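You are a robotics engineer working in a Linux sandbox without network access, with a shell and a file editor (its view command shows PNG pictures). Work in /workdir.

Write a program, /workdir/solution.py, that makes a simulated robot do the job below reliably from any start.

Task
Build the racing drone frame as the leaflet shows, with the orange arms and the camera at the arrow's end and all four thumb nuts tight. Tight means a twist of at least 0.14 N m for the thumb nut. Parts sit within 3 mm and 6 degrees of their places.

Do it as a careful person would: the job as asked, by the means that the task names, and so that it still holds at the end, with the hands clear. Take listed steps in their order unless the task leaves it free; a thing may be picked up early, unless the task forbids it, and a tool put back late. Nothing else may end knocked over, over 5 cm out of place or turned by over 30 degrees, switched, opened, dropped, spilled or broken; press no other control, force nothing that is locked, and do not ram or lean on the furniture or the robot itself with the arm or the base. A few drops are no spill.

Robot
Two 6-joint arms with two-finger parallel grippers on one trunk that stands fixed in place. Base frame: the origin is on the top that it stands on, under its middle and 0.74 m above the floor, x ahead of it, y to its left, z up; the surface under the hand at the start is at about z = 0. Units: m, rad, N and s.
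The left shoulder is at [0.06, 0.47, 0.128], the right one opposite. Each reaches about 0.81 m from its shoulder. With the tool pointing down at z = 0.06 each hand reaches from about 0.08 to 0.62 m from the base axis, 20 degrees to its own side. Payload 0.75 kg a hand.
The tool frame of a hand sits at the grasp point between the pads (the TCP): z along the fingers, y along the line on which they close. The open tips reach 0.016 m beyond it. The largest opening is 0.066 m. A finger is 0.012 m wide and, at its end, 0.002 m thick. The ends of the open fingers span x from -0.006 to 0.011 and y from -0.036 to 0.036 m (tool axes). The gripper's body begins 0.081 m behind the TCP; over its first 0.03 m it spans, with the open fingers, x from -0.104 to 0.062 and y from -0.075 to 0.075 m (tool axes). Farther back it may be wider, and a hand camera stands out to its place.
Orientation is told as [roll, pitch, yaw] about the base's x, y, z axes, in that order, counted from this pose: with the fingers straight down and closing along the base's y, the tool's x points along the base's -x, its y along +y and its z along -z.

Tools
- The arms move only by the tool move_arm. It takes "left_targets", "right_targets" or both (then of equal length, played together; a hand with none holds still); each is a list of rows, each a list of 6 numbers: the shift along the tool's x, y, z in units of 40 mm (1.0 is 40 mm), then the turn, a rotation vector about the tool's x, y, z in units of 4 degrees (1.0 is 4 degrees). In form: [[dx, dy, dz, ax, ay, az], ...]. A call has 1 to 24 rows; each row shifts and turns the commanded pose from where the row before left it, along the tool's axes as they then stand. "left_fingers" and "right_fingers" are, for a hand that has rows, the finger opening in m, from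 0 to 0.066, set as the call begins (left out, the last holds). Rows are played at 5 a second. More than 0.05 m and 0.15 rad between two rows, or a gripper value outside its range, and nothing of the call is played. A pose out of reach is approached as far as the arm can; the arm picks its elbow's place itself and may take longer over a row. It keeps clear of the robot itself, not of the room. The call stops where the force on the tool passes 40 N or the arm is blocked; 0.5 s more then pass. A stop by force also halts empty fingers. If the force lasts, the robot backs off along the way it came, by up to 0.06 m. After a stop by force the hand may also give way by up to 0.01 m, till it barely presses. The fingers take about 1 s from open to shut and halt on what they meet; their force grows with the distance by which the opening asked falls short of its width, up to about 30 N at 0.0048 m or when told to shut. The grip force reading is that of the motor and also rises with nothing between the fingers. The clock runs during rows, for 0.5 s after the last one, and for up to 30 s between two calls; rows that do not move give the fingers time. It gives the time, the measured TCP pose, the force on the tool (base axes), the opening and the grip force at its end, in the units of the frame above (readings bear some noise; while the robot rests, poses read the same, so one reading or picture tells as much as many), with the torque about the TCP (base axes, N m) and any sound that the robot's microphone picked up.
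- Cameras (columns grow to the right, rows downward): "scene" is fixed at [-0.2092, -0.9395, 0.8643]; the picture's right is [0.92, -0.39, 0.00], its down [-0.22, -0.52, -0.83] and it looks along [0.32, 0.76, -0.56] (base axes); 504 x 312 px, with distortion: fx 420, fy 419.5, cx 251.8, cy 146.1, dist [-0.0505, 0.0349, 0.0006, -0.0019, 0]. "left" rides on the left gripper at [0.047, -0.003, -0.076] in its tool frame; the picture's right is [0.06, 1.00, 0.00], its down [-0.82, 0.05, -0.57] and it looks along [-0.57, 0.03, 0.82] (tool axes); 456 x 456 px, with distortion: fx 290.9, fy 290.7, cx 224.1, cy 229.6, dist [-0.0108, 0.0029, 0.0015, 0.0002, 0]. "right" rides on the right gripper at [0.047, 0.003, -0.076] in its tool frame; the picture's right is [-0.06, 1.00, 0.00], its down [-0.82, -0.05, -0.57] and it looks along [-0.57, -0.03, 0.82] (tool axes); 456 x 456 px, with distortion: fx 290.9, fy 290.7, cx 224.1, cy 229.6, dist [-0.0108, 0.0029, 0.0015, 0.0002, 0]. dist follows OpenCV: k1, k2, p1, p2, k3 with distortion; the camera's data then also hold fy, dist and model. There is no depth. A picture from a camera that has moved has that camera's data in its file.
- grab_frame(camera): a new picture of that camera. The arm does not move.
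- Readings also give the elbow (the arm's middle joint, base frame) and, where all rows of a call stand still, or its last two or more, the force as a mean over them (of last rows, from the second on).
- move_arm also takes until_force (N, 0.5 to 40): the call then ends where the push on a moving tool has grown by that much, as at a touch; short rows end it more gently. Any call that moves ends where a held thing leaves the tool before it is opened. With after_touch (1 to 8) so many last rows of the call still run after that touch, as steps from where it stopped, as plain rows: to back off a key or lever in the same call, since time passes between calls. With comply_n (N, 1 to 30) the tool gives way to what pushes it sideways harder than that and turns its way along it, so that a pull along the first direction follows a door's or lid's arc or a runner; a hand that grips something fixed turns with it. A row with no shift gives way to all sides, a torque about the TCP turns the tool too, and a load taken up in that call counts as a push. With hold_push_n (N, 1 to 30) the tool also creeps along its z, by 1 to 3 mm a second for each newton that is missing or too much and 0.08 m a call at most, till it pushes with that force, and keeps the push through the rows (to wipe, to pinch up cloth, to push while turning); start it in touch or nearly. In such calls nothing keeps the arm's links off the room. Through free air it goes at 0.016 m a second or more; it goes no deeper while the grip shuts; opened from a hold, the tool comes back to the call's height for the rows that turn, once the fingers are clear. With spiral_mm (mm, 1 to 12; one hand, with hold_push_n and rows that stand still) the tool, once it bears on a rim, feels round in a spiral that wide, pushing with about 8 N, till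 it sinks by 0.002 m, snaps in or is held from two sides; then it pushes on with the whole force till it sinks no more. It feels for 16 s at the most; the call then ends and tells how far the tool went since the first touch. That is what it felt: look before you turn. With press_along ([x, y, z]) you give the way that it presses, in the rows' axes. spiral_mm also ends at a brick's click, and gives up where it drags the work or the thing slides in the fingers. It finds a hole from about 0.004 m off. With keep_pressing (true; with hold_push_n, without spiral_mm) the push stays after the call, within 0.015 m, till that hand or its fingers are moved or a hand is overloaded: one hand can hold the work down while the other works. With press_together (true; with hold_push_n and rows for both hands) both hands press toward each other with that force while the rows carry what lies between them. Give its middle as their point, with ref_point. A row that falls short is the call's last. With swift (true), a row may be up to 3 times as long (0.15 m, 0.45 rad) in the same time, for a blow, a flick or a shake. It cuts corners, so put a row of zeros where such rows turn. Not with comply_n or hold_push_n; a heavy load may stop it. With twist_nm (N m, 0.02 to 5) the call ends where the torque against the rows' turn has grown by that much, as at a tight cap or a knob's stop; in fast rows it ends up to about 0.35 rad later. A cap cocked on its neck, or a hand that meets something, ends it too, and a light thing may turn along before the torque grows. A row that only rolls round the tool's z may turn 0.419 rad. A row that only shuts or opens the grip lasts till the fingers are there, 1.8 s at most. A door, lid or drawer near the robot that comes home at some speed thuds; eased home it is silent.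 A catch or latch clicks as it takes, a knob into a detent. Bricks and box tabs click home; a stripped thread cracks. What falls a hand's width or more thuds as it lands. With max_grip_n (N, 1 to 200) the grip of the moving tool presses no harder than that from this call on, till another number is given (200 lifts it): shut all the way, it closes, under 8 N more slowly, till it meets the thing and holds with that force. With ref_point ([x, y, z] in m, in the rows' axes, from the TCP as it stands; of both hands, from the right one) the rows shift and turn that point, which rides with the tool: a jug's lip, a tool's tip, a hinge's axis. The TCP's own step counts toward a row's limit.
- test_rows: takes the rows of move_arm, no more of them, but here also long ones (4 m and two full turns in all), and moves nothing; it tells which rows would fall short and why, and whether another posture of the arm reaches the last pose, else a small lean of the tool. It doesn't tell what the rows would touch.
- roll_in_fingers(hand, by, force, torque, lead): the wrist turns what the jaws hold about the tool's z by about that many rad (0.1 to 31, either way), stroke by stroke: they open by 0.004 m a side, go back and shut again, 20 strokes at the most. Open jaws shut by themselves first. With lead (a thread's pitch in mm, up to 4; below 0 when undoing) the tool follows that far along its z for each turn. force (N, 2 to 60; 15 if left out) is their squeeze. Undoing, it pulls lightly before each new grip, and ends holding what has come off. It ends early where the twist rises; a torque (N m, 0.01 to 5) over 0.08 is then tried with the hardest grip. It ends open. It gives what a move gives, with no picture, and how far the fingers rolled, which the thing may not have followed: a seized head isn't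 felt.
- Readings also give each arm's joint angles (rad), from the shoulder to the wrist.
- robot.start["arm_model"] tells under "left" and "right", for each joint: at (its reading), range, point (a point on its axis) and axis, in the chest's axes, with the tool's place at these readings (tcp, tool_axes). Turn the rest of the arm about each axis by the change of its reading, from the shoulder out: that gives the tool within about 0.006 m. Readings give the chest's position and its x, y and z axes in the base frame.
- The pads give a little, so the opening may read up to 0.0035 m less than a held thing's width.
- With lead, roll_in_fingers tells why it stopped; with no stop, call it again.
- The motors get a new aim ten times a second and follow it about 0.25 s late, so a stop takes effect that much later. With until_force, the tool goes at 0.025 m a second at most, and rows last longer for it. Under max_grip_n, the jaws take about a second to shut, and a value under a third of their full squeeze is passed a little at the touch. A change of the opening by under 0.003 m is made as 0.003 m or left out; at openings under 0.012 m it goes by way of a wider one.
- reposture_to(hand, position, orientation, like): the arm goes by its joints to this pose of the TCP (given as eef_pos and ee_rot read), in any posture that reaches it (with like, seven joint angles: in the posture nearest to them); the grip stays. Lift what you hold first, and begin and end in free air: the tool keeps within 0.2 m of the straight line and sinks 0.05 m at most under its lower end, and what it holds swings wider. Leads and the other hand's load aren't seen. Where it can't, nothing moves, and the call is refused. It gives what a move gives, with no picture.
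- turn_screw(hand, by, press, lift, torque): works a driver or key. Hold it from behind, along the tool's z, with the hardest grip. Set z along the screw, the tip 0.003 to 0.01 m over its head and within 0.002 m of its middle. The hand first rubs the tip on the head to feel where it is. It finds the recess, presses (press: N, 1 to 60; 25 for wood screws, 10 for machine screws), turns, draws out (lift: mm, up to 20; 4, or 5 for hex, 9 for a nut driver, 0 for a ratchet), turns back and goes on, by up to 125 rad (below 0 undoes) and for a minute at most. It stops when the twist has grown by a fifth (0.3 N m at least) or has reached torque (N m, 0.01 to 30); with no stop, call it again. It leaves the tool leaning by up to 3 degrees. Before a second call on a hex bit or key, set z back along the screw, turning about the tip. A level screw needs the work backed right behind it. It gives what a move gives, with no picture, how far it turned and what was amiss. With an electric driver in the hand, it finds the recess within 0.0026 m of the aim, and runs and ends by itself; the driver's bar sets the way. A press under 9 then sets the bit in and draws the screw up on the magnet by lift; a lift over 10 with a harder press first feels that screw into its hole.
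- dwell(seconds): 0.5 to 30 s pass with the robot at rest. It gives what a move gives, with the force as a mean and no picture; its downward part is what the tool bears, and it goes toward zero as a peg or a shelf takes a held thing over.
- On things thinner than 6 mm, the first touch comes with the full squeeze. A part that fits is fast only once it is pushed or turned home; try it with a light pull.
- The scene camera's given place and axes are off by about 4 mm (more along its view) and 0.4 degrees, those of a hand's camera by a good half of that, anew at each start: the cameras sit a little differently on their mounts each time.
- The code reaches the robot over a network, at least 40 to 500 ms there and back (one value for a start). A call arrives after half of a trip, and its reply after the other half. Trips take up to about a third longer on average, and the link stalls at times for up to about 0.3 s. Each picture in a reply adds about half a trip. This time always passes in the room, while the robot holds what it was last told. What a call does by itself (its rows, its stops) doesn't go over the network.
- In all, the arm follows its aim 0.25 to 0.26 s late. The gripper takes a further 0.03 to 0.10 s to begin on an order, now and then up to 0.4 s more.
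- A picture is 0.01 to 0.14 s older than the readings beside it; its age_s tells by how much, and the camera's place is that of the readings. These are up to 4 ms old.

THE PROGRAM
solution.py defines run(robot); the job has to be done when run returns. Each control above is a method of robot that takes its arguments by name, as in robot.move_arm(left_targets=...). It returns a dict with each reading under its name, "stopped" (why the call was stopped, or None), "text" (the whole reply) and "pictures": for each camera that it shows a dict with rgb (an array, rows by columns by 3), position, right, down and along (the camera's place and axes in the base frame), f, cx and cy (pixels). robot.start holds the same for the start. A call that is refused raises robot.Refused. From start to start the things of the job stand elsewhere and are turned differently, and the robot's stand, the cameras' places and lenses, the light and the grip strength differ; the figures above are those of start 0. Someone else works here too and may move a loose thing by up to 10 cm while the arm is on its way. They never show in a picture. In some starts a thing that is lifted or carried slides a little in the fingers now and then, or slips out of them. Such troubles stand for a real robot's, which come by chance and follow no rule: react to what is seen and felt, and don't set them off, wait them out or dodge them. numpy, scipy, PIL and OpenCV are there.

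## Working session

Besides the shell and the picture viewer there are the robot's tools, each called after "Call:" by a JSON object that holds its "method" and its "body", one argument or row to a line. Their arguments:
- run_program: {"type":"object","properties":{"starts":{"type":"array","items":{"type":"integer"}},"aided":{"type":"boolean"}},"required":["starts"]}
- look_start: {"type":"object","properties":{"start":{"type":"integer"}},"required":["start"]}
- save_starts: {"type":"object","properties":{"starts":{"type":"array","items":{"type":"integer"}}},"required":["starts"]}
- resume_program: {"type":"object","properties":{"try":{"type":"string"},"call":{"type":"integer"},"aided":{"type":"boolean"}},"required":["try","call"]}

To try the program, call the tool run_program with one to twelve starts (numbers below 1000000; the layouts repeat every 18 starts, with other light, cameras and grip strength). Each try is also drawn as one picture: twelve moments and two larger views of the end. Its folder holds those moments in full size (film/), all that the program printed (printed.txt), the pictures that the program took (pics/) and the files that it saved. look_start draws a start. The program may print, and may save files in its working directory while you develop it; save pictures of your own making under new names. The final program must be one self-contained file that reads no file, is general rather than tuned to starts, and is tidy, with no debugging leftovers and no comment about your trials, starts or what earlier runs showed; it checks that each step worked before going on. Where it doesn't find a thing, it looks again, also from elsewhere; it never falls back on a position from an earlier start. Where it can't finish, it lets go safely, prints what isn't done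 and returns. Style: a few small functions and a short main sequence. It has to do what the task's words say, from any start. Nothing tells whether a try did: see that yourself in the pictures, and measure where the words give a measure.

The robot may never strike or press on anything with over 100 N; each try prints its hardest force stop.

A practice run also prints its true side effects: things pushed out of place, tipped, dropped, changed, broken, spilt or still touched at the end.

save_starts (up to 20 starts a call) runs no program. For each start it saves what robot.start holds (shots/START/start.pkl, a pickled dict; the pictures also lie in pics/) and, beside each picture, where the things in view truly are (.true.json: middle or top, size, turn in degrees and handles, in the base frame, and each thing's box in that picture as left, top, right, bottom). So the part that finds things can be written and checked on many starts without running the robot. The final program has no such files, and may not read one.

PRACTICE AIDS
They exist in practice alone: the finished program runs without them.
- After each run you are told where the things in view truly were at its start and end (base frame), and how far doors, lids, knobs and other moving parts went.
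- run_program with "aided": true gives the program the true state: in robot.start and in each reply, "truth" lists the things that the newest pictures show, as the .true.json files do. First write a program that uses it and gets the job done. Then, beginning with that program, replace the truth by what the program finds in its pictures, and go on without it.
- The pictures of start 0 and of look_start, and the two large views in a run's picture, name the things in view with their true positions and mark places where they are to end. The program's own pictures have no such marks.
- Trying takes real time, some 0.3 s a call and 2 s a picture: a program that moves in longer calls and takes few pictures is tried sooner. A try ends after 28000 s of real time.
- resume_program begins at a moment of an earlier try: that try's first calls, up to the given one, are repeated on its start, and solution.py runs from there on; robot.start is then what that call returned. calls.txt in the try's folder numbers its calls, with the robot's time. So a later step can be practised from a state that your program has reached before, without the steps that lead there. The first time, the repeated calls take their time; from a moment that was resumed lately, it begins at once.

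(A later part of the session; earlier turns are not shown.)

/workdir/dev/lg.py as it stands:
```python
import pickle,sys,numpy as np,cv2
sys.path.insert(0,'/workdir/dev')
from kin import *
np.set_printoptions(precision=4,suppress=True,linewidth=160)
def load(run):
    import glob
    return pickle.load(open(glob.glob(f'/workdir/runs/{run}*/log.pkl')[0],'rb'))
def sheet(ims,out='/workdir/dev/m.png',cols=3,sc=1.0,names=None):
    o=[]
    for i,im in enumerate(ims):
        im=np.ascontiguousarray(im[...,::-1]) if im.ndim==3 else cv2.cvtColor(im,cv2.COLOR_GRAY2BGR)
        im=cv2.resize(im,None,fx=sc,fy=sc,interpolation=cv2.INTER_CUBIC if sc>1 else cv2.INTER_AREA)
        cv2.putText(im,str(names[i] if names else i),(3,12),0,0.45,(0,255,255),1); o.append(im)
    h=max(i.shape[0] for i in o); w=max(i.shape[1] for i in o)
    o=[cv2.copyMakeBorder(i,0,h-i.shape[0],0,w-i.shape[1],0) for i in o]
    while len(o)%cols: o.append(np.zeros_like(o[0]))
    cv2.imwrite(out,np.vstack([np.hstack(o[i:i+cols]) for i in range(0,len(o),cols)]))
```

Call:
{"method": "run_program", "body": {
  "starts": [152,153,154,155,157,158,159,160,161,162,166,175],
  "aided": true
}}

```text
start 152: the program ran to its end; ended at 1409 s after 1094 calls; force stops 0; side effects: none; picture: runs/030_start152/film.png
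truly, at the start (base frame, m): bottom plate middle [0.18, -0.051, 0.025], turned 56.0 degrees; motor arm middle [0.127, 0.187, 0.021], turned 101.0 degrees; motor arm middle [0.217, 0.249, 0.021], turned -65.0 degrees; motor arm middle [0.333, 0.261, 0.021], turned -65.0 degrees; motor arm middle [0.42, 0.207, 0.021], turned 86.0 degrees; camera deck middle [0.268, -0.2, 0.011], turned 81.0 degrees; top plate middle [0.325, 0.053, 0.008], turned 84.0 degrees; spacer middle [0.302, -0.019, 0.012], turned 53.0 degrees; spacer middle [0.337, -0.089, 0.012], turned 179.0 degrees; spacer middle [0.057, -0.088, 0.012], turned -152.0 degrees; spacer middle [0.437, -0.284, 0.012], turned -143.0 degrees; thumb nut middle [0.122, -0.224, 0.007], turned -84.0 degrees; thumb nut middle [0.238, -0.353, 0.007], turned -95.0 degrees; thumb nut middle [0.208, -0.285, 0.007], turned -62.0 degrees; thumb nut middle [0.317, -0.324, 0.007], turned -114.0 degrees; racing frame leaflet middle [0.577, -0.003, 0.133], turned -90.0 degrees
truly, at the end (base frame, m): bottom plate middle [0.225, -0.005, 0.025], turned 80.0 degrees; motor arm middle [0.254, -0.066, 0.023], turned -54.0 degrees; motor arm middle [0.273, 0.045, 0.023], turned 36.0 degrees; motor arm middle [0.144, -0.047, 0.023], turned -145.0 degrees; motor arm middle [0.164, 0.063, 0.023], turned 125.0 degrees; camera deck middle [0.218, -0.004, 0.024], turned 80.0 degrees; top plate middle [0.209, -0.002, 0.048], turned 80.0 degrees; spacer middle [0.183, 0.035, 0.028], turned -69.0 degrees; spacer middle [0.246, 0.024, 0.028], turned 97.0 degrees; thumb nut middle [0.172, -0.028, 0.049], turned -50.0 degrees; thumb nut middle [0.235, -0.039, 0.049], turned -179.0 degrees; thumb nut middle [0.246, 0.024, 0.049], turned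 -177.0 degrees; thumb nut middle [0.183, 0.035, 0.049], turned -44.0 degrees; push-on propeller middle [0.253, -0.435, 0.008], turned -95.0 degrees; push-on propeller middle [0.195, -0.435, 0.008], turned -84.0 degrees; propeller duct middle [0.236, -0.55, 0.013], turned -90.0 degrees
The frame is built and its four thumb nuts are tight.
calls 1094 pics 234 real 2421 cpu 217

start 153: the program ran to its end; ended at 1531 s after 1112 calls; force stops 0; side effects: none; picture: runs/030_start153/film.png
truly, at the start (base frame, m): bottom plate middle [0.276, 0.148, 0.025], turned -85.0 degrees; motor arm middle [0.217, 0.287, 0.021], turned 70.0 degrees; motor arm middle [0.312, 0.329, 0.021], turned -102.0 degrees; motor arm middle [0.39, 0.229, 0.021], turned -97.0 degrees; motor arm middle [0.464, 0.319, 0.021], turned 109.0 degrees; camera deck middle [0.415, 0.088, 0.011], turned 92.0 degrees; top plate middle [0.327, -0.071, 0.008], turned 143.0 degrees; spacer middle [0.493, -0.137, 0.012], turned -1.0 degrees; spacer middle [0.308, -0.282, 0.012], turned -148.0 degrees; spacer middle [0.244, -0.139, 0.012], turned -29.0 degrees; spacer middle [0.107, -0.166, 0.012], turned -153.0 degrees; thumb nut middle [0.356, -0.182, 0.007], turned -69.0 degrees; thumb nut middle [0.203, -0.273, 0.007], turned -99.0 degrees; thumb nut middle [0.424, -0.156, 0.007], turned -81.0 degrees; thumb nut middle [0.303, -0.166, 0.007], turned -70.0 degrees; racing frame leaflet middle [0.623, 0.125, 0.133], turned -90.0 degrees
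truly, at the end (base frame, m): bottom plate middle [0.197, 0.019, 0.025], turned -97.0 degrees; motor arm middle [0.151, -0.033, 0.023], turned -141.0 degrees; motor arm middle [0.164, 0.079, 0.023], turned 129.0 degrees; motor arm middle [0.275, 0.067, 0.023], turned 40.0 degrees; motor arm middle [0.263, -0.045, 0.023], turned -50.0 degrees; camera deck middle [0.204, 0.018, 0.024], turned -96.0 degrees; top plate middle [0.213, 0.017, 0.048], turned 174.0 degrees; spacer middle [0.248, 0.046, 0.028], turned -141.0 degrees; spacer middle [0.185, 0.053, 0.028], turned 8.0 degrees; thumb nut middle [0.249, 0.045, 0.049], turned 135.0 degrees; thumb nut middle [0.178, -0.011, 0.049], turned 60.0 degrees; thumb nut middle [0.241, -0.018, 0.049], turned 126.0 degrees; thumb nut middle [0.185, 0.053, 0.049], turned -122.0 degrees; propeller duct middle [0.286, -0.5, 0.013], turned -90.0 degrees; push-on propeller middle [0.245, -0.385, 0.008], turned -84.0 degrees; push-on propeller middle [0.303, -0.385, 0.008], turned -95.0 degrees
Trying again: the spacer is not where it should be.
The frame is built and its four thumb nuts are tight.
calls 1112 pics 238 real 2575 cpu 227

start 154: the program ran to its end; ended at 1714 s after 1125 calls; force stops 0; side effects: none; picture: runs/030_start154/film.png
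truly, at the start (base frame, m): bottom plate middle [0.422, 0.137, 0.025], turned 127.0 degrees; motor arm middle [0.164, 0.306, 0.021], turned 106.0 degrees; motor arm middle [0.249, 0.297, 0.021], turned -74.0 degrees; motor arm middle [0.386, 0.422, 0.021], turned -101.0 degrees; motor arm middle [0.49, 0.353, 0.021], turned 85.0 degrees; camera deck middle [0.447, -0.066, 0.011], turned 24.0 degrees; top plate middle [0.199, 0.073, 0.008], turned 123.0 degrees; spacer middle [0.302, 0.017, 0.012], turned -168.0 degrees; spacer middle [0.304, -0.03, 0.012], turned 47.0 degrees; spacer middle [0.45, -0.207, 0.012], turned -93.0 degrees; spacer middle [0.28, 0.085, 0.012], turned -79.0 degrees; thumb nut middle [0.209, -0.151, 0.007], turned 39.0 degrees; thumb nut middle [0.31, -0.073, 0.007], turned -119.0 degrees; thumb nut middle [0.252, -0.176, 0.007], turned -87.0 degrees; thumb nut middle [0.547, -0.102, 0.007], turned -90.0 degrees; racing frame leaflet middle [0.628, 0.184, 0.133], turned -89.0 degrees
truly, at the end (base frame, m): bottom plate middle [0.218, -0.005, 0.025], turned 84.0 degrees; motor arm middle [0.253, -0.064, 0.023], turned -50.0 degrees; motor arm middle [0.262, 0.048, 0.023], turned 41.0 degrees; motor arm middle [0.141, -0.053, 0.023], turned -141.0 degrees; motor arm middle [0.151, 0.058, 0.023], turned 130.0 degrees; camera deck middle [0.211, -0.004, 0.024], turned 84.0 degrees; top plate middle [0.202, -0.003, 0.048], turned -96.0 degrees; spacer middle [0.231, -0.038, 0.028], turned -81.0 degrees; spacer middle [0.238, 0.025, 0.028], turned 174.0 degrees; thumb nut middle [0.231, -0.038, 0.049], turned -140.0 degrees; thumb nut middle [0.167, -0.032, 0.049], turned -101.0 degrees; thumb nut middle [0.237, 0.026, 0.049], turned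 141.0 degrees; thumb nut middle [0.173, 0.032, 0.049], turned -37.0 degrees; propeller duct middle [0.286, -0.4, 0.013], turned -90.0 degrees; ducted drone frame middle [0.365, -0.585, 0.016], turned -90.0 degrees; propeller duct middle [0.414, -0.4, 0.013], turned -90.0 degrees
Trying again: the thumb nut is not where it should be.
The frame is built and its four thumb nuts are tight.
calls 1125 pics 244 real 2679 cpu 242

start 155: the program ran to its end; ended at 1456 s after 1144 calls; force stops 0; side effects: none; picture: runs/030_start155/film.png
truly, at the start (base frame, m): bottom plate middle [0.376, 0.178, 0.025], turned 113.0 degrees; motor arm middle [0.269, 0.376, 0.021], turned -97.0 degrees; motor arm middle [0.35, 0.384, 0.021], turned -101.0 degrees; motor arm middle [0.445, 0.4, 0.021], turned 121.0 degrees; camera deck middle [0.309, -0.053, 0.011], turned -166.0 degrees; top plate middle [0.201, 0.101, 0.008], turned -136.0 degrees; spacer middle [0.404, 0.072, 0.012], turned 115.0 degrees; spacer middle [0.185, -0.278, 0.012], turned -70.0 degrees; spacer middle [0.462, 0.081, 0.012], turned -150.0 degrees; spacer middle [0.474, 0.122, 0.012], turned 67.0 degrees; thumb nut middle [0.193, -0.056, 0.007], turned 96.0 degrees; thumb nut middle [0.25, -0.165, 0.007], turned -95.0 degrees; thumb nut middle [0.428, -0.108, 0.007], turned -73.0 degrees; thumb nut middle [0.494, -0.115, 0.007], turned -71.0 degrees; push-on propeller middle [0.303, -0.285, 0.008], turned -95.0 degrees; push-on propeller middle [0.245, -0.285, 0.008], turned -84.0 degrees
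truly, at the end (base frame, m): bottom plate middle [0.233, 0.011, 0.025], turned 82.0 degrees; motor arm middle [0.265, -0.049, 0.023], turned -52.0 degrees; motor arm middle [0.28, 0.061, 0.023], turned 37.0 degrees; motor arm middle [0.153, -0.034, 0.023], turned -143.0 degrees; motor arm middle [0.169, 0.077, 0.023], turned 127.0 degrees; camera deck middle [0.226, 0.012, 0.024], turned 82.0 degrees; top plate middle [0.217, 0.014, 0.048], turned 82.0 degrees; thumb nut middle [0.244, -0.022, 0.049], turned -18.0 degrees; thumb nut middle [0.253, 0.041, 0.049], turned 127.0 degrees; thumb nut middle [0.181, -0.014, 0.049], turned 20.0 degrees; thumb nut middle [0.189, 0.05, 0.049], turned 148.0 degrees; propeller duct middle [0.286, -0.4, 0.013], turned -90.0 degrees; ducted drone frame middle [0.365, -0.585, 0.016], turned -90.0 degrees; propeller duct middle [0.414, -0.4, 0.013], turned -90.0 degrees; push-on propeller middle [0.245, -0.285, 0.008], turned -84.0 degrees; push-on propeller middle [0.303, -0.285, 0.008], turned -95.0 degrees
Trying again: the bottom plate is not where it should be.
The frame is built and its four thumb nuts are tight.
calls 1144 pics 249 real 2517 cpu 237

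start 157: the program ran to its end; ended at 1448 s after 1122 calls; force stops 0; side effects: none; picture: runs/030_start157/film.png
truly, at the start (base frame, m): bottom plate middle [0.363, 0.095, 0.025], turned 99.0 degrees; motor arm middle [0.109, 0.305, 0.021], turned 124.0 degrees; motor arm middle [0.233, 0.409, 0.021], turned -85.0 degrees; motor arm middle [0.299, 0.425, 0.021], turned -78.0 degrees; motor arm middle [0.364, 0.274, 0.021], turned 62.0 degrees; camera deck middle [0.324, -0.041, 0.011], turned -78.0 degrees; top plate middle [0.179, 0.001, 0.008], turned -10.0 degrees; spacer middle [0.207, 0.123, 0.012], turned -115.0 degrees; spacer middle [0.355, -0.136, 0.012], turned 103.0 degrees; spacer middle [0.069, -0.089, 0.012], turned -72.0 degrees; spacer middle [0.222, 0.267, 0.012], turned -119.0 degrees; thumb nut middle [0.212, -0.16, 0.007], turned -4.0 degrees; thumb nut middle [0.182, -0.117, 0.007], turned -140.0 degrees; thumb nut middle [0.281, -0.138, 0.007], turned -55.0 degrees; thumb nut middle [0.319, -0.205, 0.007], turned -35.0 degrees; video antenna middle [0.43, -0.285, 0.023], turned -90.0 degrees
truly, at the end (base frame, m): bottom plate middle [0.23, 0.014, 0.025], turned 92.0 degrees; motor arm middle [0.272, -0.04, 0.023], turned -41.0 degrees; motor arm middle [0.268, 0.072, 0.023], turned 47.0 degrees; motor arm middle [0.159, -0.044, 0.023], turned -133.0 degrees; motor arm middle [0.156, 0.068, 0.023], turned 137.0 degrees; camera deck middle [0.223, 0.014, 0.024], turned 92.0 degrees; top plate middle [0.214, 0.014, 0.048], turned 2.0 degrees; thumb nut middle [0.245, 0.047, 0.049], turned -89.0 degrees; thumb nut middle [0.183, -0.019, 0.049], turned -15.0 degrees; thumb nut middle [0.181, 0.045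, 0.049], turned -118.0 degrees; thumb nut middle [0.247, -0.017, 0.049], turned -162.0 degrees; propeller duct middle [0.236, -0.4, 0.013], turned -90.0 degrees; propeller duct middle [0.364, -0.4, 0.013], turned -90.0 degrees; ducted drone frame middle [0.315, -0.585, 0.016], turned -90.0 degrees; push-on propeller middle [0.253, -0.285, 0.008], turned -95.0 degrees; push-on propeller middle [0.311, -0.285, 0.008], turned -98.0 degrees
The frame is built and its four thumb nuts are tight.
calls 1122 pics 243 real 2438 cpu 230

start 158: the program ran to its end; ended at 1441 s after 1051 calls; force stops 0; side effects: none; picture: runs/030_start158/film.png
truly, at the start (base frame, m): bottom plate middle [0.375, 0.022, 0.025], turned 155.0 degrees; motor arm middle [0.117, 0.232, 0.021], turned 118.0 degrees; motor arm middle [0.233, 0.22, 0.021], turned -80.0 degrees; motor arm middle [0.337, 0.203, 0.021], turned -98.0 degrees; motor arm middle [0.427, 0.261, 0.021], turned 90.0 degrees; camera deck middle [0.194, 0.072, 0.011], turned 124.0 degrees; top plate middle [0.202, -0.15, 0.008], turned -108.0 degrees; spacer middle [0.5, -0.196, 0.012], turned 137.0 degrees; spacer middle [0.187, -0.269, 0.012], turned 161.0 degrees; spacer middle [0.182, -0.022, 0.012], turned 142.0 degrees; spacer middle [0.112, -0.148, 0.012], turned 133.0 degrees; thumb nut middle [0.089, -0.188, 0.007], turned -72.0 degrees; thumb nut middle [0.323, -0.142, 0.007], turned -101.0 degrees; thumb nut middle [0.235, -0.255, 0.007], turned -111.0 degrees; thumb nut middle [0.286, -0.268, 0.007], turned -109.0 degrees; racing frame leaflet middle [0.57, 0.134, 0.133], turned -88.0 degrees
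truly, at the end (base frame, m): bottom plate middle [0.203, 0.017, 0.025], turned 174.0 degrees; motor arm middle [0.262, 0.051, 0.023], turned 40.0 degrees; motor arm middle [0.152, 0.064, 0.023], turned 127.0 degrees; motor arm middle [0.25, -0.061, 0.023], turned -51.0 degrees; motor arm middle [0.139, -0.049, 0.023], turned -141.0 degrees; camera deck middle [0.202, 0.01, 0.024], turned 174.0 degrees; top plate middle [0.201, 0.001, 0.048], turned 174.0 degrees; spacer middle [0.172, 0.036, 0.028], turned -138.0 degrees; spacer middle [0.229, -0.034, 0.028], turned -137.0 degrees; spacer middle [0.236, 0.029, 0.028], turned 172.0 degrees; thumb nut middle [0.236, 0.029, 0.049], turned 177.0 degrees; thumb nut middle [0.165, -0.027, 0.049], turned -8.0 degrees; thumb nut middle [0.173, 0.036, 0.049], turned -19.0 degrees; thumb nut middle [0.229, -0.034, 0.049], turned 163.0 degrees; propeller duct middle [0.236, -0.5, 0.013], turned -90.0 degrees; push-on propeller middle [0.253, -0.385, 0.008], turned -95.0 degrees
The frame is built and its four thumb nuts are tight.
calls 1051 pics 232 real 2470 cpu 215

start 159: the program ran to its end; ended at 1384 s after 1062 calls; force stops 0; side effects: none; picture: runs/030_start159/film.png
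truly, at the start (base frame, m): bottom plate middle [0.236, 0.065, 0.025], turned -15.0 degrees; motor arm middle [0.189, 0.231, 0.021], turned 126.0 degrees; motor arm middle [0.315, 0.237, 0.021], turned -112.0 degrees; motor arm middle [0.391, 0.243, 0.021], turned -83.0 degrees; motor arm middle [0.455, 0.27, 0.021], turned 89.0 degrees; camera deck middle [0.413, -0.101, 0.011], turned 15.0 degrees; top plate middle [0.127, -0.198, 0.008], turned 12.0 degrees; spacer middle [0.601, -0.216, 0.012], turned 114.0 degrees; spacer middle [0.306, -0.073, 0.012], turned -147.0 degrees; spacer middle [0.426, 0.098, 0.012], turned 149.0 degrees; spacer middle [0.396, -0.204, 0.012], turned 103.0 degrees; thumb nut middle [0.29, -0.133, 0.007], turned -98.0 degrees; thumb nut middle [0.285, -0.266, 0.007], turned -60.0 degrees; thumb nut middle [0.354, -0.215, 0.007], turned -77.0 degrees; thumb nut middle [0.305, -0.195, 0.007], turned -86.0 degrees; racing frame leaflet middle [0.62, 0.059, 0.133], turned -93.0 degrees
truly, at the end (base frame, m): bottom plate middle [0.202, 0.001, 0.025], turned -11.0 degrees; motor arm middle [0.14, -0.027, 0.023], turned -146.0 degrees; motor arm middle [0.251, -0.048, 0.023], turned -54.0 degrees; motor arm middle [0.161, 0.083, 0.023], turned 124.0 degrees; motor arm middle [0.27, 0.062, 0.023], turned 35.0 degrees; camera deck middle [0.204, 0.008, 0.024], turned -11.0 degrees; top plate middle [0.206, 0.017, 0.048], turned -11.0 degrees; spacer middle [0.243, 0.042, 0.028], turned -146.0 degrees; spacer middle [0.18, 0.054, 0.028], turned -109.0 degrees; thumb nut middle [0.243, 0.042, 0.049], turned 152.0 degrees; thumb nut middle [0.231, -0.021, 0.049], turned 159.0 degrees; thumb nut middle [0.18, 0.054, 0.049], turned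 -146.0 degrees; thumb nut middle [0.168, -0.009, 0.049], turned 89.0 degrees; propeller duct middle [0.286, -0.5, 0.013], turned -90.0 degrees; push-on propeller middle [0.245, -0.385, 0.008], turned -84.0 degrees; push-on propeller middle [0.303, -0.385, 0.008], turned -95.0 degrees
The frame is built and its four thumb nuts are tight.
calls 1062 pics 233 real 2407 cpu 221

start 160: the program ran to its end; ended at 409 s after 89 calls; force stops 0; side effects: none; picture: runs/030_start160/film.png
truly, at the start (base frame, m): bottom plate middle [0.445, -0.218, 0.025], turned 157.0 degrees; motor arm middle [0.19, 0.146, 0.021], turned 116.0 degrees; motor arm middle [0.319, 0.255, 0.021], turned -105.0 degrees; motor arm middle [0.39, 0.252, 0.021], turned -90.0 degrees; motor arm middle [0.455, 0.22, 0.021], turned 78.0 degrees; camera deck middle [0.401, -0.036, 0.011], turned -37.0 degrees; top plate middle [0.211, -0.02, 0.008], turned -60.0 degrees; spacer middle [0.176, -0.418, 0.012], turned -36.0 degrees; spacer middle [0.316, -0.14, 0.012], turned 153.0 degrees; spacer middle [0.468, -0.361, 0.012], turned 93.0 degrees; spacer middle [0.14, -0.256, 0.012], turned 77.0 degrees; thumb nut middle [0.079, -0.214, 0.007], turned -154.0 degrees; thumb nut middle [0.293, -0.329, 0.007], turned -129.0 degrees; thumb nut middle [0.329, -0.186, 0.007], turned -129.0 degrees; thumb nut middle [0.306, -0.282, 0.007], turned -104.0 degrees; push-on propeller middle [0.303, -0.435, 0.008], turned -95.0 degrees
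truly, at the end (base frame, m): bottom plate middle [0.445, -0.218, 0.025], turned 157.0 degrees; motor arm middle [0.19, 0.146, 0.021], turned 116.0 degrees; motor arm middle [0.319, 0.255, 0.021], turned -105.0 degrees; motor arm middle [0.39, 0.252, 0.021], turned -90.0 degrees; motor arm middle [0.455, 0.22, 0.021], turned 78.0 degrees; camera deck middle [0.401, -0.036, 0.011], turned -37.0 degrees; top plate middle [0.211, -0.02, 0.008], turned -60.0 degrees; spacer middle [0.176, -0.418, 0.012], turned -36.0 degrees; spacer middle [0.316, -0.14, 0.012], turned 153.0 degrees; spacer middle [0.468, -0.361, 0.012], turned 93.0 degrees; spacer middle [0.14, -0.256, 0.012], turned 77.0 degrees; thumb nut middle [0.079, -0.214, 0.007], turned -154.0 degrees; thumb nut middle [0.293, -0.329, 0.007], turned -129.0 degrees; thumb nut middle [0.329, -0.186, 0.007], turned -129.0 degrees; thumb nut middle [0.306, -0.282, 0.007], turned -104.0 degrees; push-on propeller middle [0.245, -0.435, 0.008], turned -84.0 degrees
Giving up: the bottom plate is not to be found. Not done: place the bottom plate, fit the orange arm, fit the orange arm, fit the white arm, fit the white arm, fit the camera deck, fit the spacer, fit the spacer, fit the spacer, fit the spacer, fit the top plate, fit the thumb nut, slide the frame back, fit the thumb nut, slide the frame back, fit the thumb nut, slide the frame back, fit the thumb nut, slide the frame back, tighten the first nut, tighten the next nut, tighten the next nut, tighten the next nut.
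calls 89 pics 31 real 944 cpu 211

start 161: the program ran to its end; ended at 1520 s after 1072 calls; force stops 0; side effects: none; picture: runs/030_start161/film.png
truly, at the start (base frame, m): bottom plate middle [0.333, 0.083, 0.025], turned 122.0 degrees; motor arm middle [0.189, 0.222, 0.021], turned 79.0 degrees; motor arm middle [0.276, 0.236, 0.021], turned -106.0 degrees; motor arm middle [0.368, 0.289, 0.021], turned -103.0 degrees; motor arm middle [0.483, 0.268, 0.021], turned 96.0 degrees; camera deck middle [0.47, 0.111, 0.011], turned 177.0 degrees; top plate middle [0.247, -0.125, 0.008], turned -137.0 degrees; spacer middle [0.485, -0.009, 0.012], turned -10.0 degrees; spacer middle [0.436, -0.103, 0.012], turned -87.0 degrees; spacer middle [0.288, -0.244, 0.012], turned -105.0 degrees; spacer middle [0.279, -0.012, 0.012], turned -137.0 degrees; thumb nut middle [0.118, -0.188, 0.007], turned -104.0 degrees; thumb nut middle [0.44, -0.176, 0.007], turned -91.0 degrees; thumb nut middle [0.427, -0.269, 0.007], turned -88.0 degrees; thumb nut middle [0.369, -0.122, 0.007], turned 13.0 degrees; push-on propeller middle [0.303, -0.385, 0.008], turned -95.0 degrees
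truly, at the end (base frame, m): bottom plate middle [0.232, 0.021, 0.025], turned 79.0 degrees; motor arm middle [0.261, -0.041, 0.023], turned -54.0 degrees; motor arm middle [0.282, 0.068, 0.023], turned 33.0 degrees; motor arm middle [0.15, -0.02, 0.023], turned -147.0 degrees; motor arm middle [0.173, 0.09, 0.023], turned 124.0 degrees; camera deck middle [0.225, 0.022, 0.024], turned 78.0 degrees; top plate middle [0.217, 0.024, 0.048], turned 169.0 degrees; spacer middle [0.191, 0.061, 0.028], turned -73.0 degrees; spacer middle [0.254, 0.049, 0.028], turned -102.0 degrees; thumb nut middle [0.254, 0.049, 0.049], turned 120.0 degrees; thumb nut middle [0.191, 0.062, 0.049], turned -159.0 degrees; thumb nut middle [0.242, -0.014, 0.049], turned 36.0 degrees; thumb nut middle [0.179, -0.001, 0.049], turned 54.0 degrees; propeller duct middle [0.286, -0.5, 0.013], turned -90.0 degrees; push-on propeller middle [0.245, -0.385, 0.008], turned -84.0 degrees; push-on propeller middle [0.303, -0.385, 0.008], turned -95.0 degrees
The frame is built and its four thumb nuts are tight.
calls 1072 pics 232 real 2545 cpu 217

start 162: the program ran to its end; ended at 1798 s after 1050 calls; force stops 0; side effects: none; picture: runs/030_start162/film.png
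truly, at the start (base frame, m): bottom plate middle [0.113, 0.211, 0.025], turned -11.0 degrees; motor arm middle [0.209, 0.285, 0.021], turned 86.0 degrees; motor arm middle [0.282, 0.319, 0.021], turned -92.0 degrees; motor arm middle [0.336, 0.325, 0.021], turned -95.0 degrees; motor arm middle [0.395, 0.321, 0.021], turned 92.0 degrees; camera deck middle [0.33, 0.119, 0.011], turned 147.0 degrees; top plate middle [0.176, 0.032, 0.008], turned 46.0 degrees; spacer middle [0.465, -0.285, 0.012], turned -144.0 degrees; spacer middle [0.372, -0.208, 0.012], turned 68.0 degrees; spacer middle [0.11, -0.155, 0.012], turned 154.0 degrees; spacer middle [0.16, -0.132, 0.012], turned 109.0 degrees; thumb nut middle [0.155, -0.167, 0.007], turned -90.0 degrees; thumb nut middle [0.329, -0.207, 0.007], turned -123.0 degrees; thumb nut middle [0.329, -0.25, 0.007], turned -89.0 degrees; thumb nut middle [0.4, -0.165, 0.007], turned -113.0 degrees; racing frame leaflet middle [0.604, 0.063, 0.133], turned -92.0 degrees
truly, at the end (base frame, m): bottom plate middle [0.205, -0.004, 0.025], turned -8.0 degrees; motor arm middle [0.143, -0.036, 0.023], turned -143.0 degrees; motor arm middle [0.256, -0.051, 0.023], turned -51.0 degrees; motor arm middle [0.16, 0.075, 0.023], turned 127.0 degrees; motor arm middle [0.27, 0.06, 0.023], turned 39.0 degrees; camera deck middle [0.206, 0.002, 0.024], turned -8.0 degrees; top plate middle [0.207, 0.011, 0.048], turned 82.0 degrees; spacer middle [0.18, 0.047, 0.028], turned -146.0 degrees; spacer middle [0.243, 0.039, 0.028], turned -139.0 degrees; thumb nut middle [0.234, -0.025, 0.049], turned 138.0 degrees; thumb nut middle [0.18, 0.048, 0.049], turned -71.0 degrees; thumb nut middle [0.171, -0.016, 0.049], turned 0.0 degrees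; thumb nut middle [0.243, 0.039, 0.049], turned -128.0 degrees; propeller duct middle [0.286, -0.5, 0.013], turned -90.0 degrees; push-on propeller middle [0.245, -0.385, 0.008], turned -84.0 degrees; push-on propeller middle [0.303, -0.385, 0.008], turned -95.0 degrees
The frame is built and its four thumb nuts are tight.
calls 1050 pics 237 real 2802 cpu 220

start 166: the program ran to its end; ended at 1381 s after 1080 calls; force stops 0; side effects: none; picture: runs/030_start166/film.png
truly, at the start (base frame, m): bottom plate middle [0.261, 0.053, 0.025], turned -145.0 degrees; motor arm middle [0.184, 0.238, 0.021], turned 81.0 degrees; motor arm middle [0.325, 0.251, 0.021], turned -99.0 degrees; motor arm middle [0.395, 0.234, 0.021], turned -90.0 degrees; motor arm middle [0.473, 0.217, 0.021], turned 70.0 degrees; camera deck middle [0.425, 0.025, 0.011], turned -136.0 degrees; top plate middle [0.192, -0.127, 0.008], turned 15.0 degrees; spacer middle [0.289, -0.078, 0.012], turned -125.0 degrees; spacer middle [0.499, -0.074, 0.012], turned 124.0 degrees; spacer middle [0.36, -0.127, 0.012], turned -174.0 degrees; spacer middle [0.593, -0.289, 0.012], turned -46.0 degrees; thumb nut middle [0.163, -0.304, 0.007], turned 136.0 degrees; thumb nut middle [0.242, -0.291, 0.007], turned -69.0 degrees; thumb nut middle [0.373, -0.296, 0.007], turned -87.0 degrees; thumb nut middle [0.388, -0.254, 0.007], turned -110.0 degrees; racing frame leaflet middle [0.626, 0.015, 0.133], turned -90.0 degrees
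truly, at the end (base frame, m): bottom plate middle [0.196, 0.012, 0.025], turned 174.0 degrees; motor arm middle [0.145, 0.058, 0.023], turned 129.0 degrees; motor arm middle [0.256, 0.047, 0.023], turned 40.0 degrees; motor arm middle [0.244, -0.066, 0.023], turned -51.0 degrees; motor arm middle [0.133, -0.053, 0.023], turned -141.0 degrees; camera deck middle [0.196, 0.005, 0.024], turned 174.0 degrees; top plate middle [0.194, -0.004, 0.048], turned -6.0 degrees; spacer middle [0.23, 0.025, 0.028], turned 151.0 degrees; spacer middle [0.166, 0.031, 0.028], turned 137.0 degrees; thumb nut middle [0.159, -0.032, 0.049], turned -49.0 degrees; thumb nut middle [0.166, 0.032, 0.049], turned -71.0 degrees; thumb nut middle [0.23, 0.025, 0.049], turned -178.0 degrees; thumb nut middle [0.223, -0.039, 0.049], turned 102.0 degrees; push-on propeller middle [0.245, -0.435, 0.008], turned -84.0 degrees; push-on propeller middle [0.303, -0.435, 0.008], turned -95.0 degrees; propeller duct middle [0.286, -0.55, 0.013], turned -90.0 degrees
The frame is built and its four thumb nuts are tight.
calls 1080 pics 227 real 2433 cpu 209

start 175: the program ran to its end; ended at 1456 s after 1119 calls; force stops 0; side effects: none; picture: runs/030_start175/film.png
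truly, at the start (base frame, m): bottom plate middle [0.363, 0.095, 0.025], turned 99.0 degrees; motor arm middle [0.109, 0.305, 0.021], turned 124.0 degrees; motor arm middle [0.233, 0.409, 0.021], turned -85.0 degrees; motor arm middle [0.299, 0.425, 0.021], turned -78.0 degrees; motor arm middle [0.364, 0.274, 0.021], turned 62.0 degrees; camera deck middle [0.324, -0.041, 0.011], turned -78.0 degrees; top plate middle [0.179, 0.001, 0.008], turned -10.0 degrees; spacer middle [0.207, 0.123, 0.012], turned -115.0 degrees; spacer middle [0.355, -0.136, 0.012], turned 103.0 degrees; spacer middle [0.069, -0.089, 0.012], turned -72.0 degrees; spacer middle [0.222, 0.267, 0.012], turned -119.0 degrees; thumb nut middle [0.212, -0.16, 0.007], turned -4.0 degrees; thumb nut middle [0.182, -0.117, 0.007], turned -140.0 degrees; thumb nut middle [0.281, -0.138, 0.007], turned -55.0 degrees; thumb nut middle [0.319, -0.205, 0.007], turned -35.0 degrees; racing frame leaflet middle [0.542, 0.168, 0.133], turned -90.0 degrees
truly, at the end (base frame, m): bottom plate middle [0.238, 0.004, 0.025], turned 84.0 degrees; motor arm middle [0.271, -0.056, 0.023], turned -51.0 degrees; motor arm middle [0.283, 0.056, 0.023], turned 38.0 degrees; motor arm middle [0.16, -0.043, 0.023], turned -142.0 degrees; motor arm middle [0.172, 0.068, 0.023], turned 129.0 degrees; camera deck middle [0.231, 0.005, 0.024], turned 84.0 degrees; top plate middle [0.222, 0.006, 0.048], turned -6.0 degrees; spacer middle [0.25, -0.029, 0.028], turned 129.0 degrees; spacer middle [0.186, -0.022, 0.028], turned -87.0 degrees; spacer middle [0.193, 0.041, 0.028], turned 128.0 degrees; spacer middle [0.257, 0.034, 0.028], turned 130.0 degrees; thumb nut middle [0.257, 0.034, 0.049], turned -135.0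 degrees; thumb nut middle [0.186, -0.022, 0.049], turned -66.0 degrees; thumb nut middle [0.193, 0.041, 0.049], turned -43.0 degrees; thumb nut middle [0.25, -0.029, 0.049], turned -61.0 degrees; propeller duct middle [0.236, -0.4, 0.013], turned -90.0 degrees
The frame is built and its four thumb nuts are tight.
calls 1119 pics 231 real 2550 cpu 226
```

```bash
cd /workdir; export OMP_NUM_THREADS=1 OPENBLAS_NUM_THREADS=1; cut -c1-200 runs/030_start160/events.txt | tail -32 | cut -c1-150; cat > /tmp/v160.py <<'E'
import sys; sys.path.insert(0,'/workdir/dev')
from eng import *
st,L=load('030_start160')
ims=[];names=[]
for i,(n,k,r) in enumerate(L):
    if n=='grab_frame' and any('bottom' in t['name'] for t in r.get('truth',[])): ims.append(r['pictures'][k['camera']]['rgb']); names.append(i+1)
print(names); sheet(ims[:6],cols=3,names=names[:6])
E
python /tmp/v160.py
```

```text
   3 scan left (361.9 479.7 248.1|-0.71 -2.80 -0.09) lost: [bottom plate#0 orange arm#1 orange arm#2 white arm#3 white arm#4 camera deck#5 spacer#6 sp
   5 scan left (374.1 273.4 245.5|-1.45 -2.47 -0.20) lost: [bottom plate#0 orange arm#2 spacer#6 spacer#7 spacer#8 spacer#9 top plate#10 thumb nut#11 
   7 scan left (357.1 180.8 246.6|0.02 -2.87 -0.04) lost: [bottom plate#0 orange arm#2 spacer#6 spacer#7 spacer#8 spacer#9 top plate#10 thumb nut#11 t
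  10 scan left (178.6 55.4 252.1|2.59 -1.47 0.35) lost: [bottom plate#0 spacer#6 spacer#7 spacer#8 spacer#9 thumb nut#11 thumb nut#12 thumb nut#13 thu
  13 scan left (194.4 243.7 251.7|1.46 -2.52 0.22) lost: [bottom plate#0 spacer#6 spacer#7 spacer#8 spacer#9 thumb nut#11 thumb nut#12 thumb nut#13 th
  16 scan right (360.2 -479.4 247.4|0.72 -2.79 0.09) lost: [bottom plate#0 spacer#6 spacer#7 spacer#8 spacer#9 thumb nut#11 thumb nut#12 thumb nut#13 
  18 scan right (375.7 -266.9 251.4|1.41 -2.54 0.22) lost: [bottom plate#0 spacer#6 spacer#7 spacer#8 spacer#9 thumb nut#11 thumb nut#12 thumb nut#13 
  20 scan right (362.2 -181.1 248.4|0.00 -2.89 0.01) lost: [bottom plate#0 spacer#6 spacer#7 spacer#8 spacer#9 thumb nut#11 thumb nut#12 thumb nut#13 
  23 scan right (178.1 -58.7 250.0|-2.60 -1.49 -0.35) lost: [bottom plate#0 spacer#9 thumb nut#11 thumb nut#12 thumb nut#13 thumb nut#14]
  26 scan right (198.6 -241.2 251.5|-1.46 -2.53 -0.20) lost: [bottom plate#0 spacer#8 spacer#9 thumb nut#11 thumb nut#12 thumb nut#13 thumb nut#14]
  29 seek left (177.9 2.3 183.6|0.01 -2.89 -0.03) lost: [bottom plate#0 spacer#8 spacer#9 thumb nut#11 thumb nut#12 thumb nut#13 thumb nut#14] found: 
  31 seek left (171.5 -3.4 179.0|2.13 -2.07 0.25) lost: [bottom plate#0 spacer#8 spacer#9 thumb nut#11 thumb nut#12 thumb nut#13 thumb nut#14] found: 
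  34 seek left (169.7 1.9 190.9|-2.11 -2.05 -0.28) lost: [bottom plate#0 spacer#8 spacer#9 thumb nut#11 thumb nut#12 thumb nut#13 thumb nut#14] found:
  37 seek left (178.5 58.1 250.6|1.89 -2.24 0.26) lost: [bottom plate#0 spacer#8 spacer#9 thumb nut#11 thumb nut#12 thumb nut#13 thumb nut#14] found: 
  40 seek right (181.8 -59.6 249.6|-1.90 -2.25 -0.25) lost: [bottom plate#0 spacer#8 spacer#9 thumb nut#11 thumb nut#12 thumb nut#13 thumb nut#14] fou
  43 seek left (200.3 240.2 250.0|0.50 -2.84 0.07) lost: [bottom plate#0 spacer#8 spacer#9 thumb nut#11 thumb nut#12 thumb nut#13 thumb nut#14] found:
  46 seek right (201.4 -241.8 250.2|-0.51 -2.85 -0.04) lost: [bottom plate#0 spacer#8 spacer#9 thumb nut#11 thumb nut#12 thumb nut#13 thumb nut#14] fo
  49 seek left (202.3 239.9 245.0|2.29 -1.91 0.28) lost: [bottom plate#0 spacer#8 spacer#9 thumb nut#11 thumb nut#12 thumb nut#13 thumb nut#14] found:
  52 seek right (200.6 -240.5 245.4|-2.28 -1.90 -0.28) lost: [bottom plate#0 spacer#8 spacer#9 thumb nut#11 thumb nut#12 thumb nut#13 thumb nut#14] fo
  55 seek left (363.1 182.1 247.2|-0.99 -2.71 -0.14) lost: [bottom plate#0 spacer#8 spacer#9 thumb nut#11 thumb nut#12 thumb nut#13 thumb nut#14] foun
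  58 seek right (361.6 -179.7 248.6|0.99 -2.72 0.15) lost: [bottom plate#0 spacer#8 spacer#9 thumb nut#11 thumb nut#12 thumb nut#13 thumb nut#14] foun
  61 seek left (362.2 181.1 247.7|1.00 -2.73 0.12) lost: [bottom plate#0 spacer#8 spacer#9 thumb nut#11 thumb nut#12 thumb nut#13 thumb nut#14] found:
  64 seek right (359.0 -181.2 250.7|-1.00 -2.72 -0.13) lost: [bottom plate#0 spacer#8 spacer#9 thumb nut#11 thumb nut#12 thumb nut#13 thumb nut#14] fo
  67 seek left (379.2 272.6 246.0|-2.25 -1.90 -0.29) lost: [bottom plate#0 spacer#9 thumb nut#11 thumb nut#12 thumb nut#13 thumb nut#14] found: [[spac
  70 seek right (378.1 -273.3 248.6|2.27 -1.89 0.30) lost: [bottom plate#0 spacer#9 thumb nut#11 thumb nut#12 thumb nut#13 thumb nut#14] found: []
  73 seek left (380.2 272.3 249.4|-0.50 -2.84 -0.07) lost: [bottom plate#0 spacer#9 thumb nut#11 thumb nut#12 thumb nut#13 thumb nut#14] found: []
  76 seek right (377.4 -274.8 251.1|0.49 -2.83 0.09) lost: [bottom plate#0 spacer#9 thumb nut#11 thumb nut#12 thumb nut#13 thumb nut#14] found: []
  79 seek left (357.1 479.8 247.3|-1.64 -2.42 -0.20) lost: [bottom plate#0 spacer#9 thumb nut#11 thumb nut#12 thumb nut#13 thumb nut#14] found: []
  82 seek right (358.6 -480.0 249.3|1.65 -2.41 0.21) lost: [bottom plate#0 spacer#9 thumb nut#11 thumb nut#12 thumb nut#13 thumb nut#14] found: []
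  85 seek left (358.4 480.7 249.7|0.28 -2.87 0.04) lost: [bottom plate#0 spacer#9 thumb nut#11 thumb nut#12 thumb nut#13 thumb nut#14] found: []
  88 seek right (356.9 -479.9 251.2|-0.29 -2.87 -0.04) lost: [bottom plate#0 spacer#9 thumb nut#11 thumb nut#12 thumb nut#13 thumb nut#14] found: []
  88 > free_hands 
[3, 5, 7, 10, 13, 16, 18, 20, 23, 26, 29, 31, 34, 37, 40, 43, 46, 49, 52, 55, 58, 61, 64, 67, 70, 73, 76, 79, 82, 85, 88]
```

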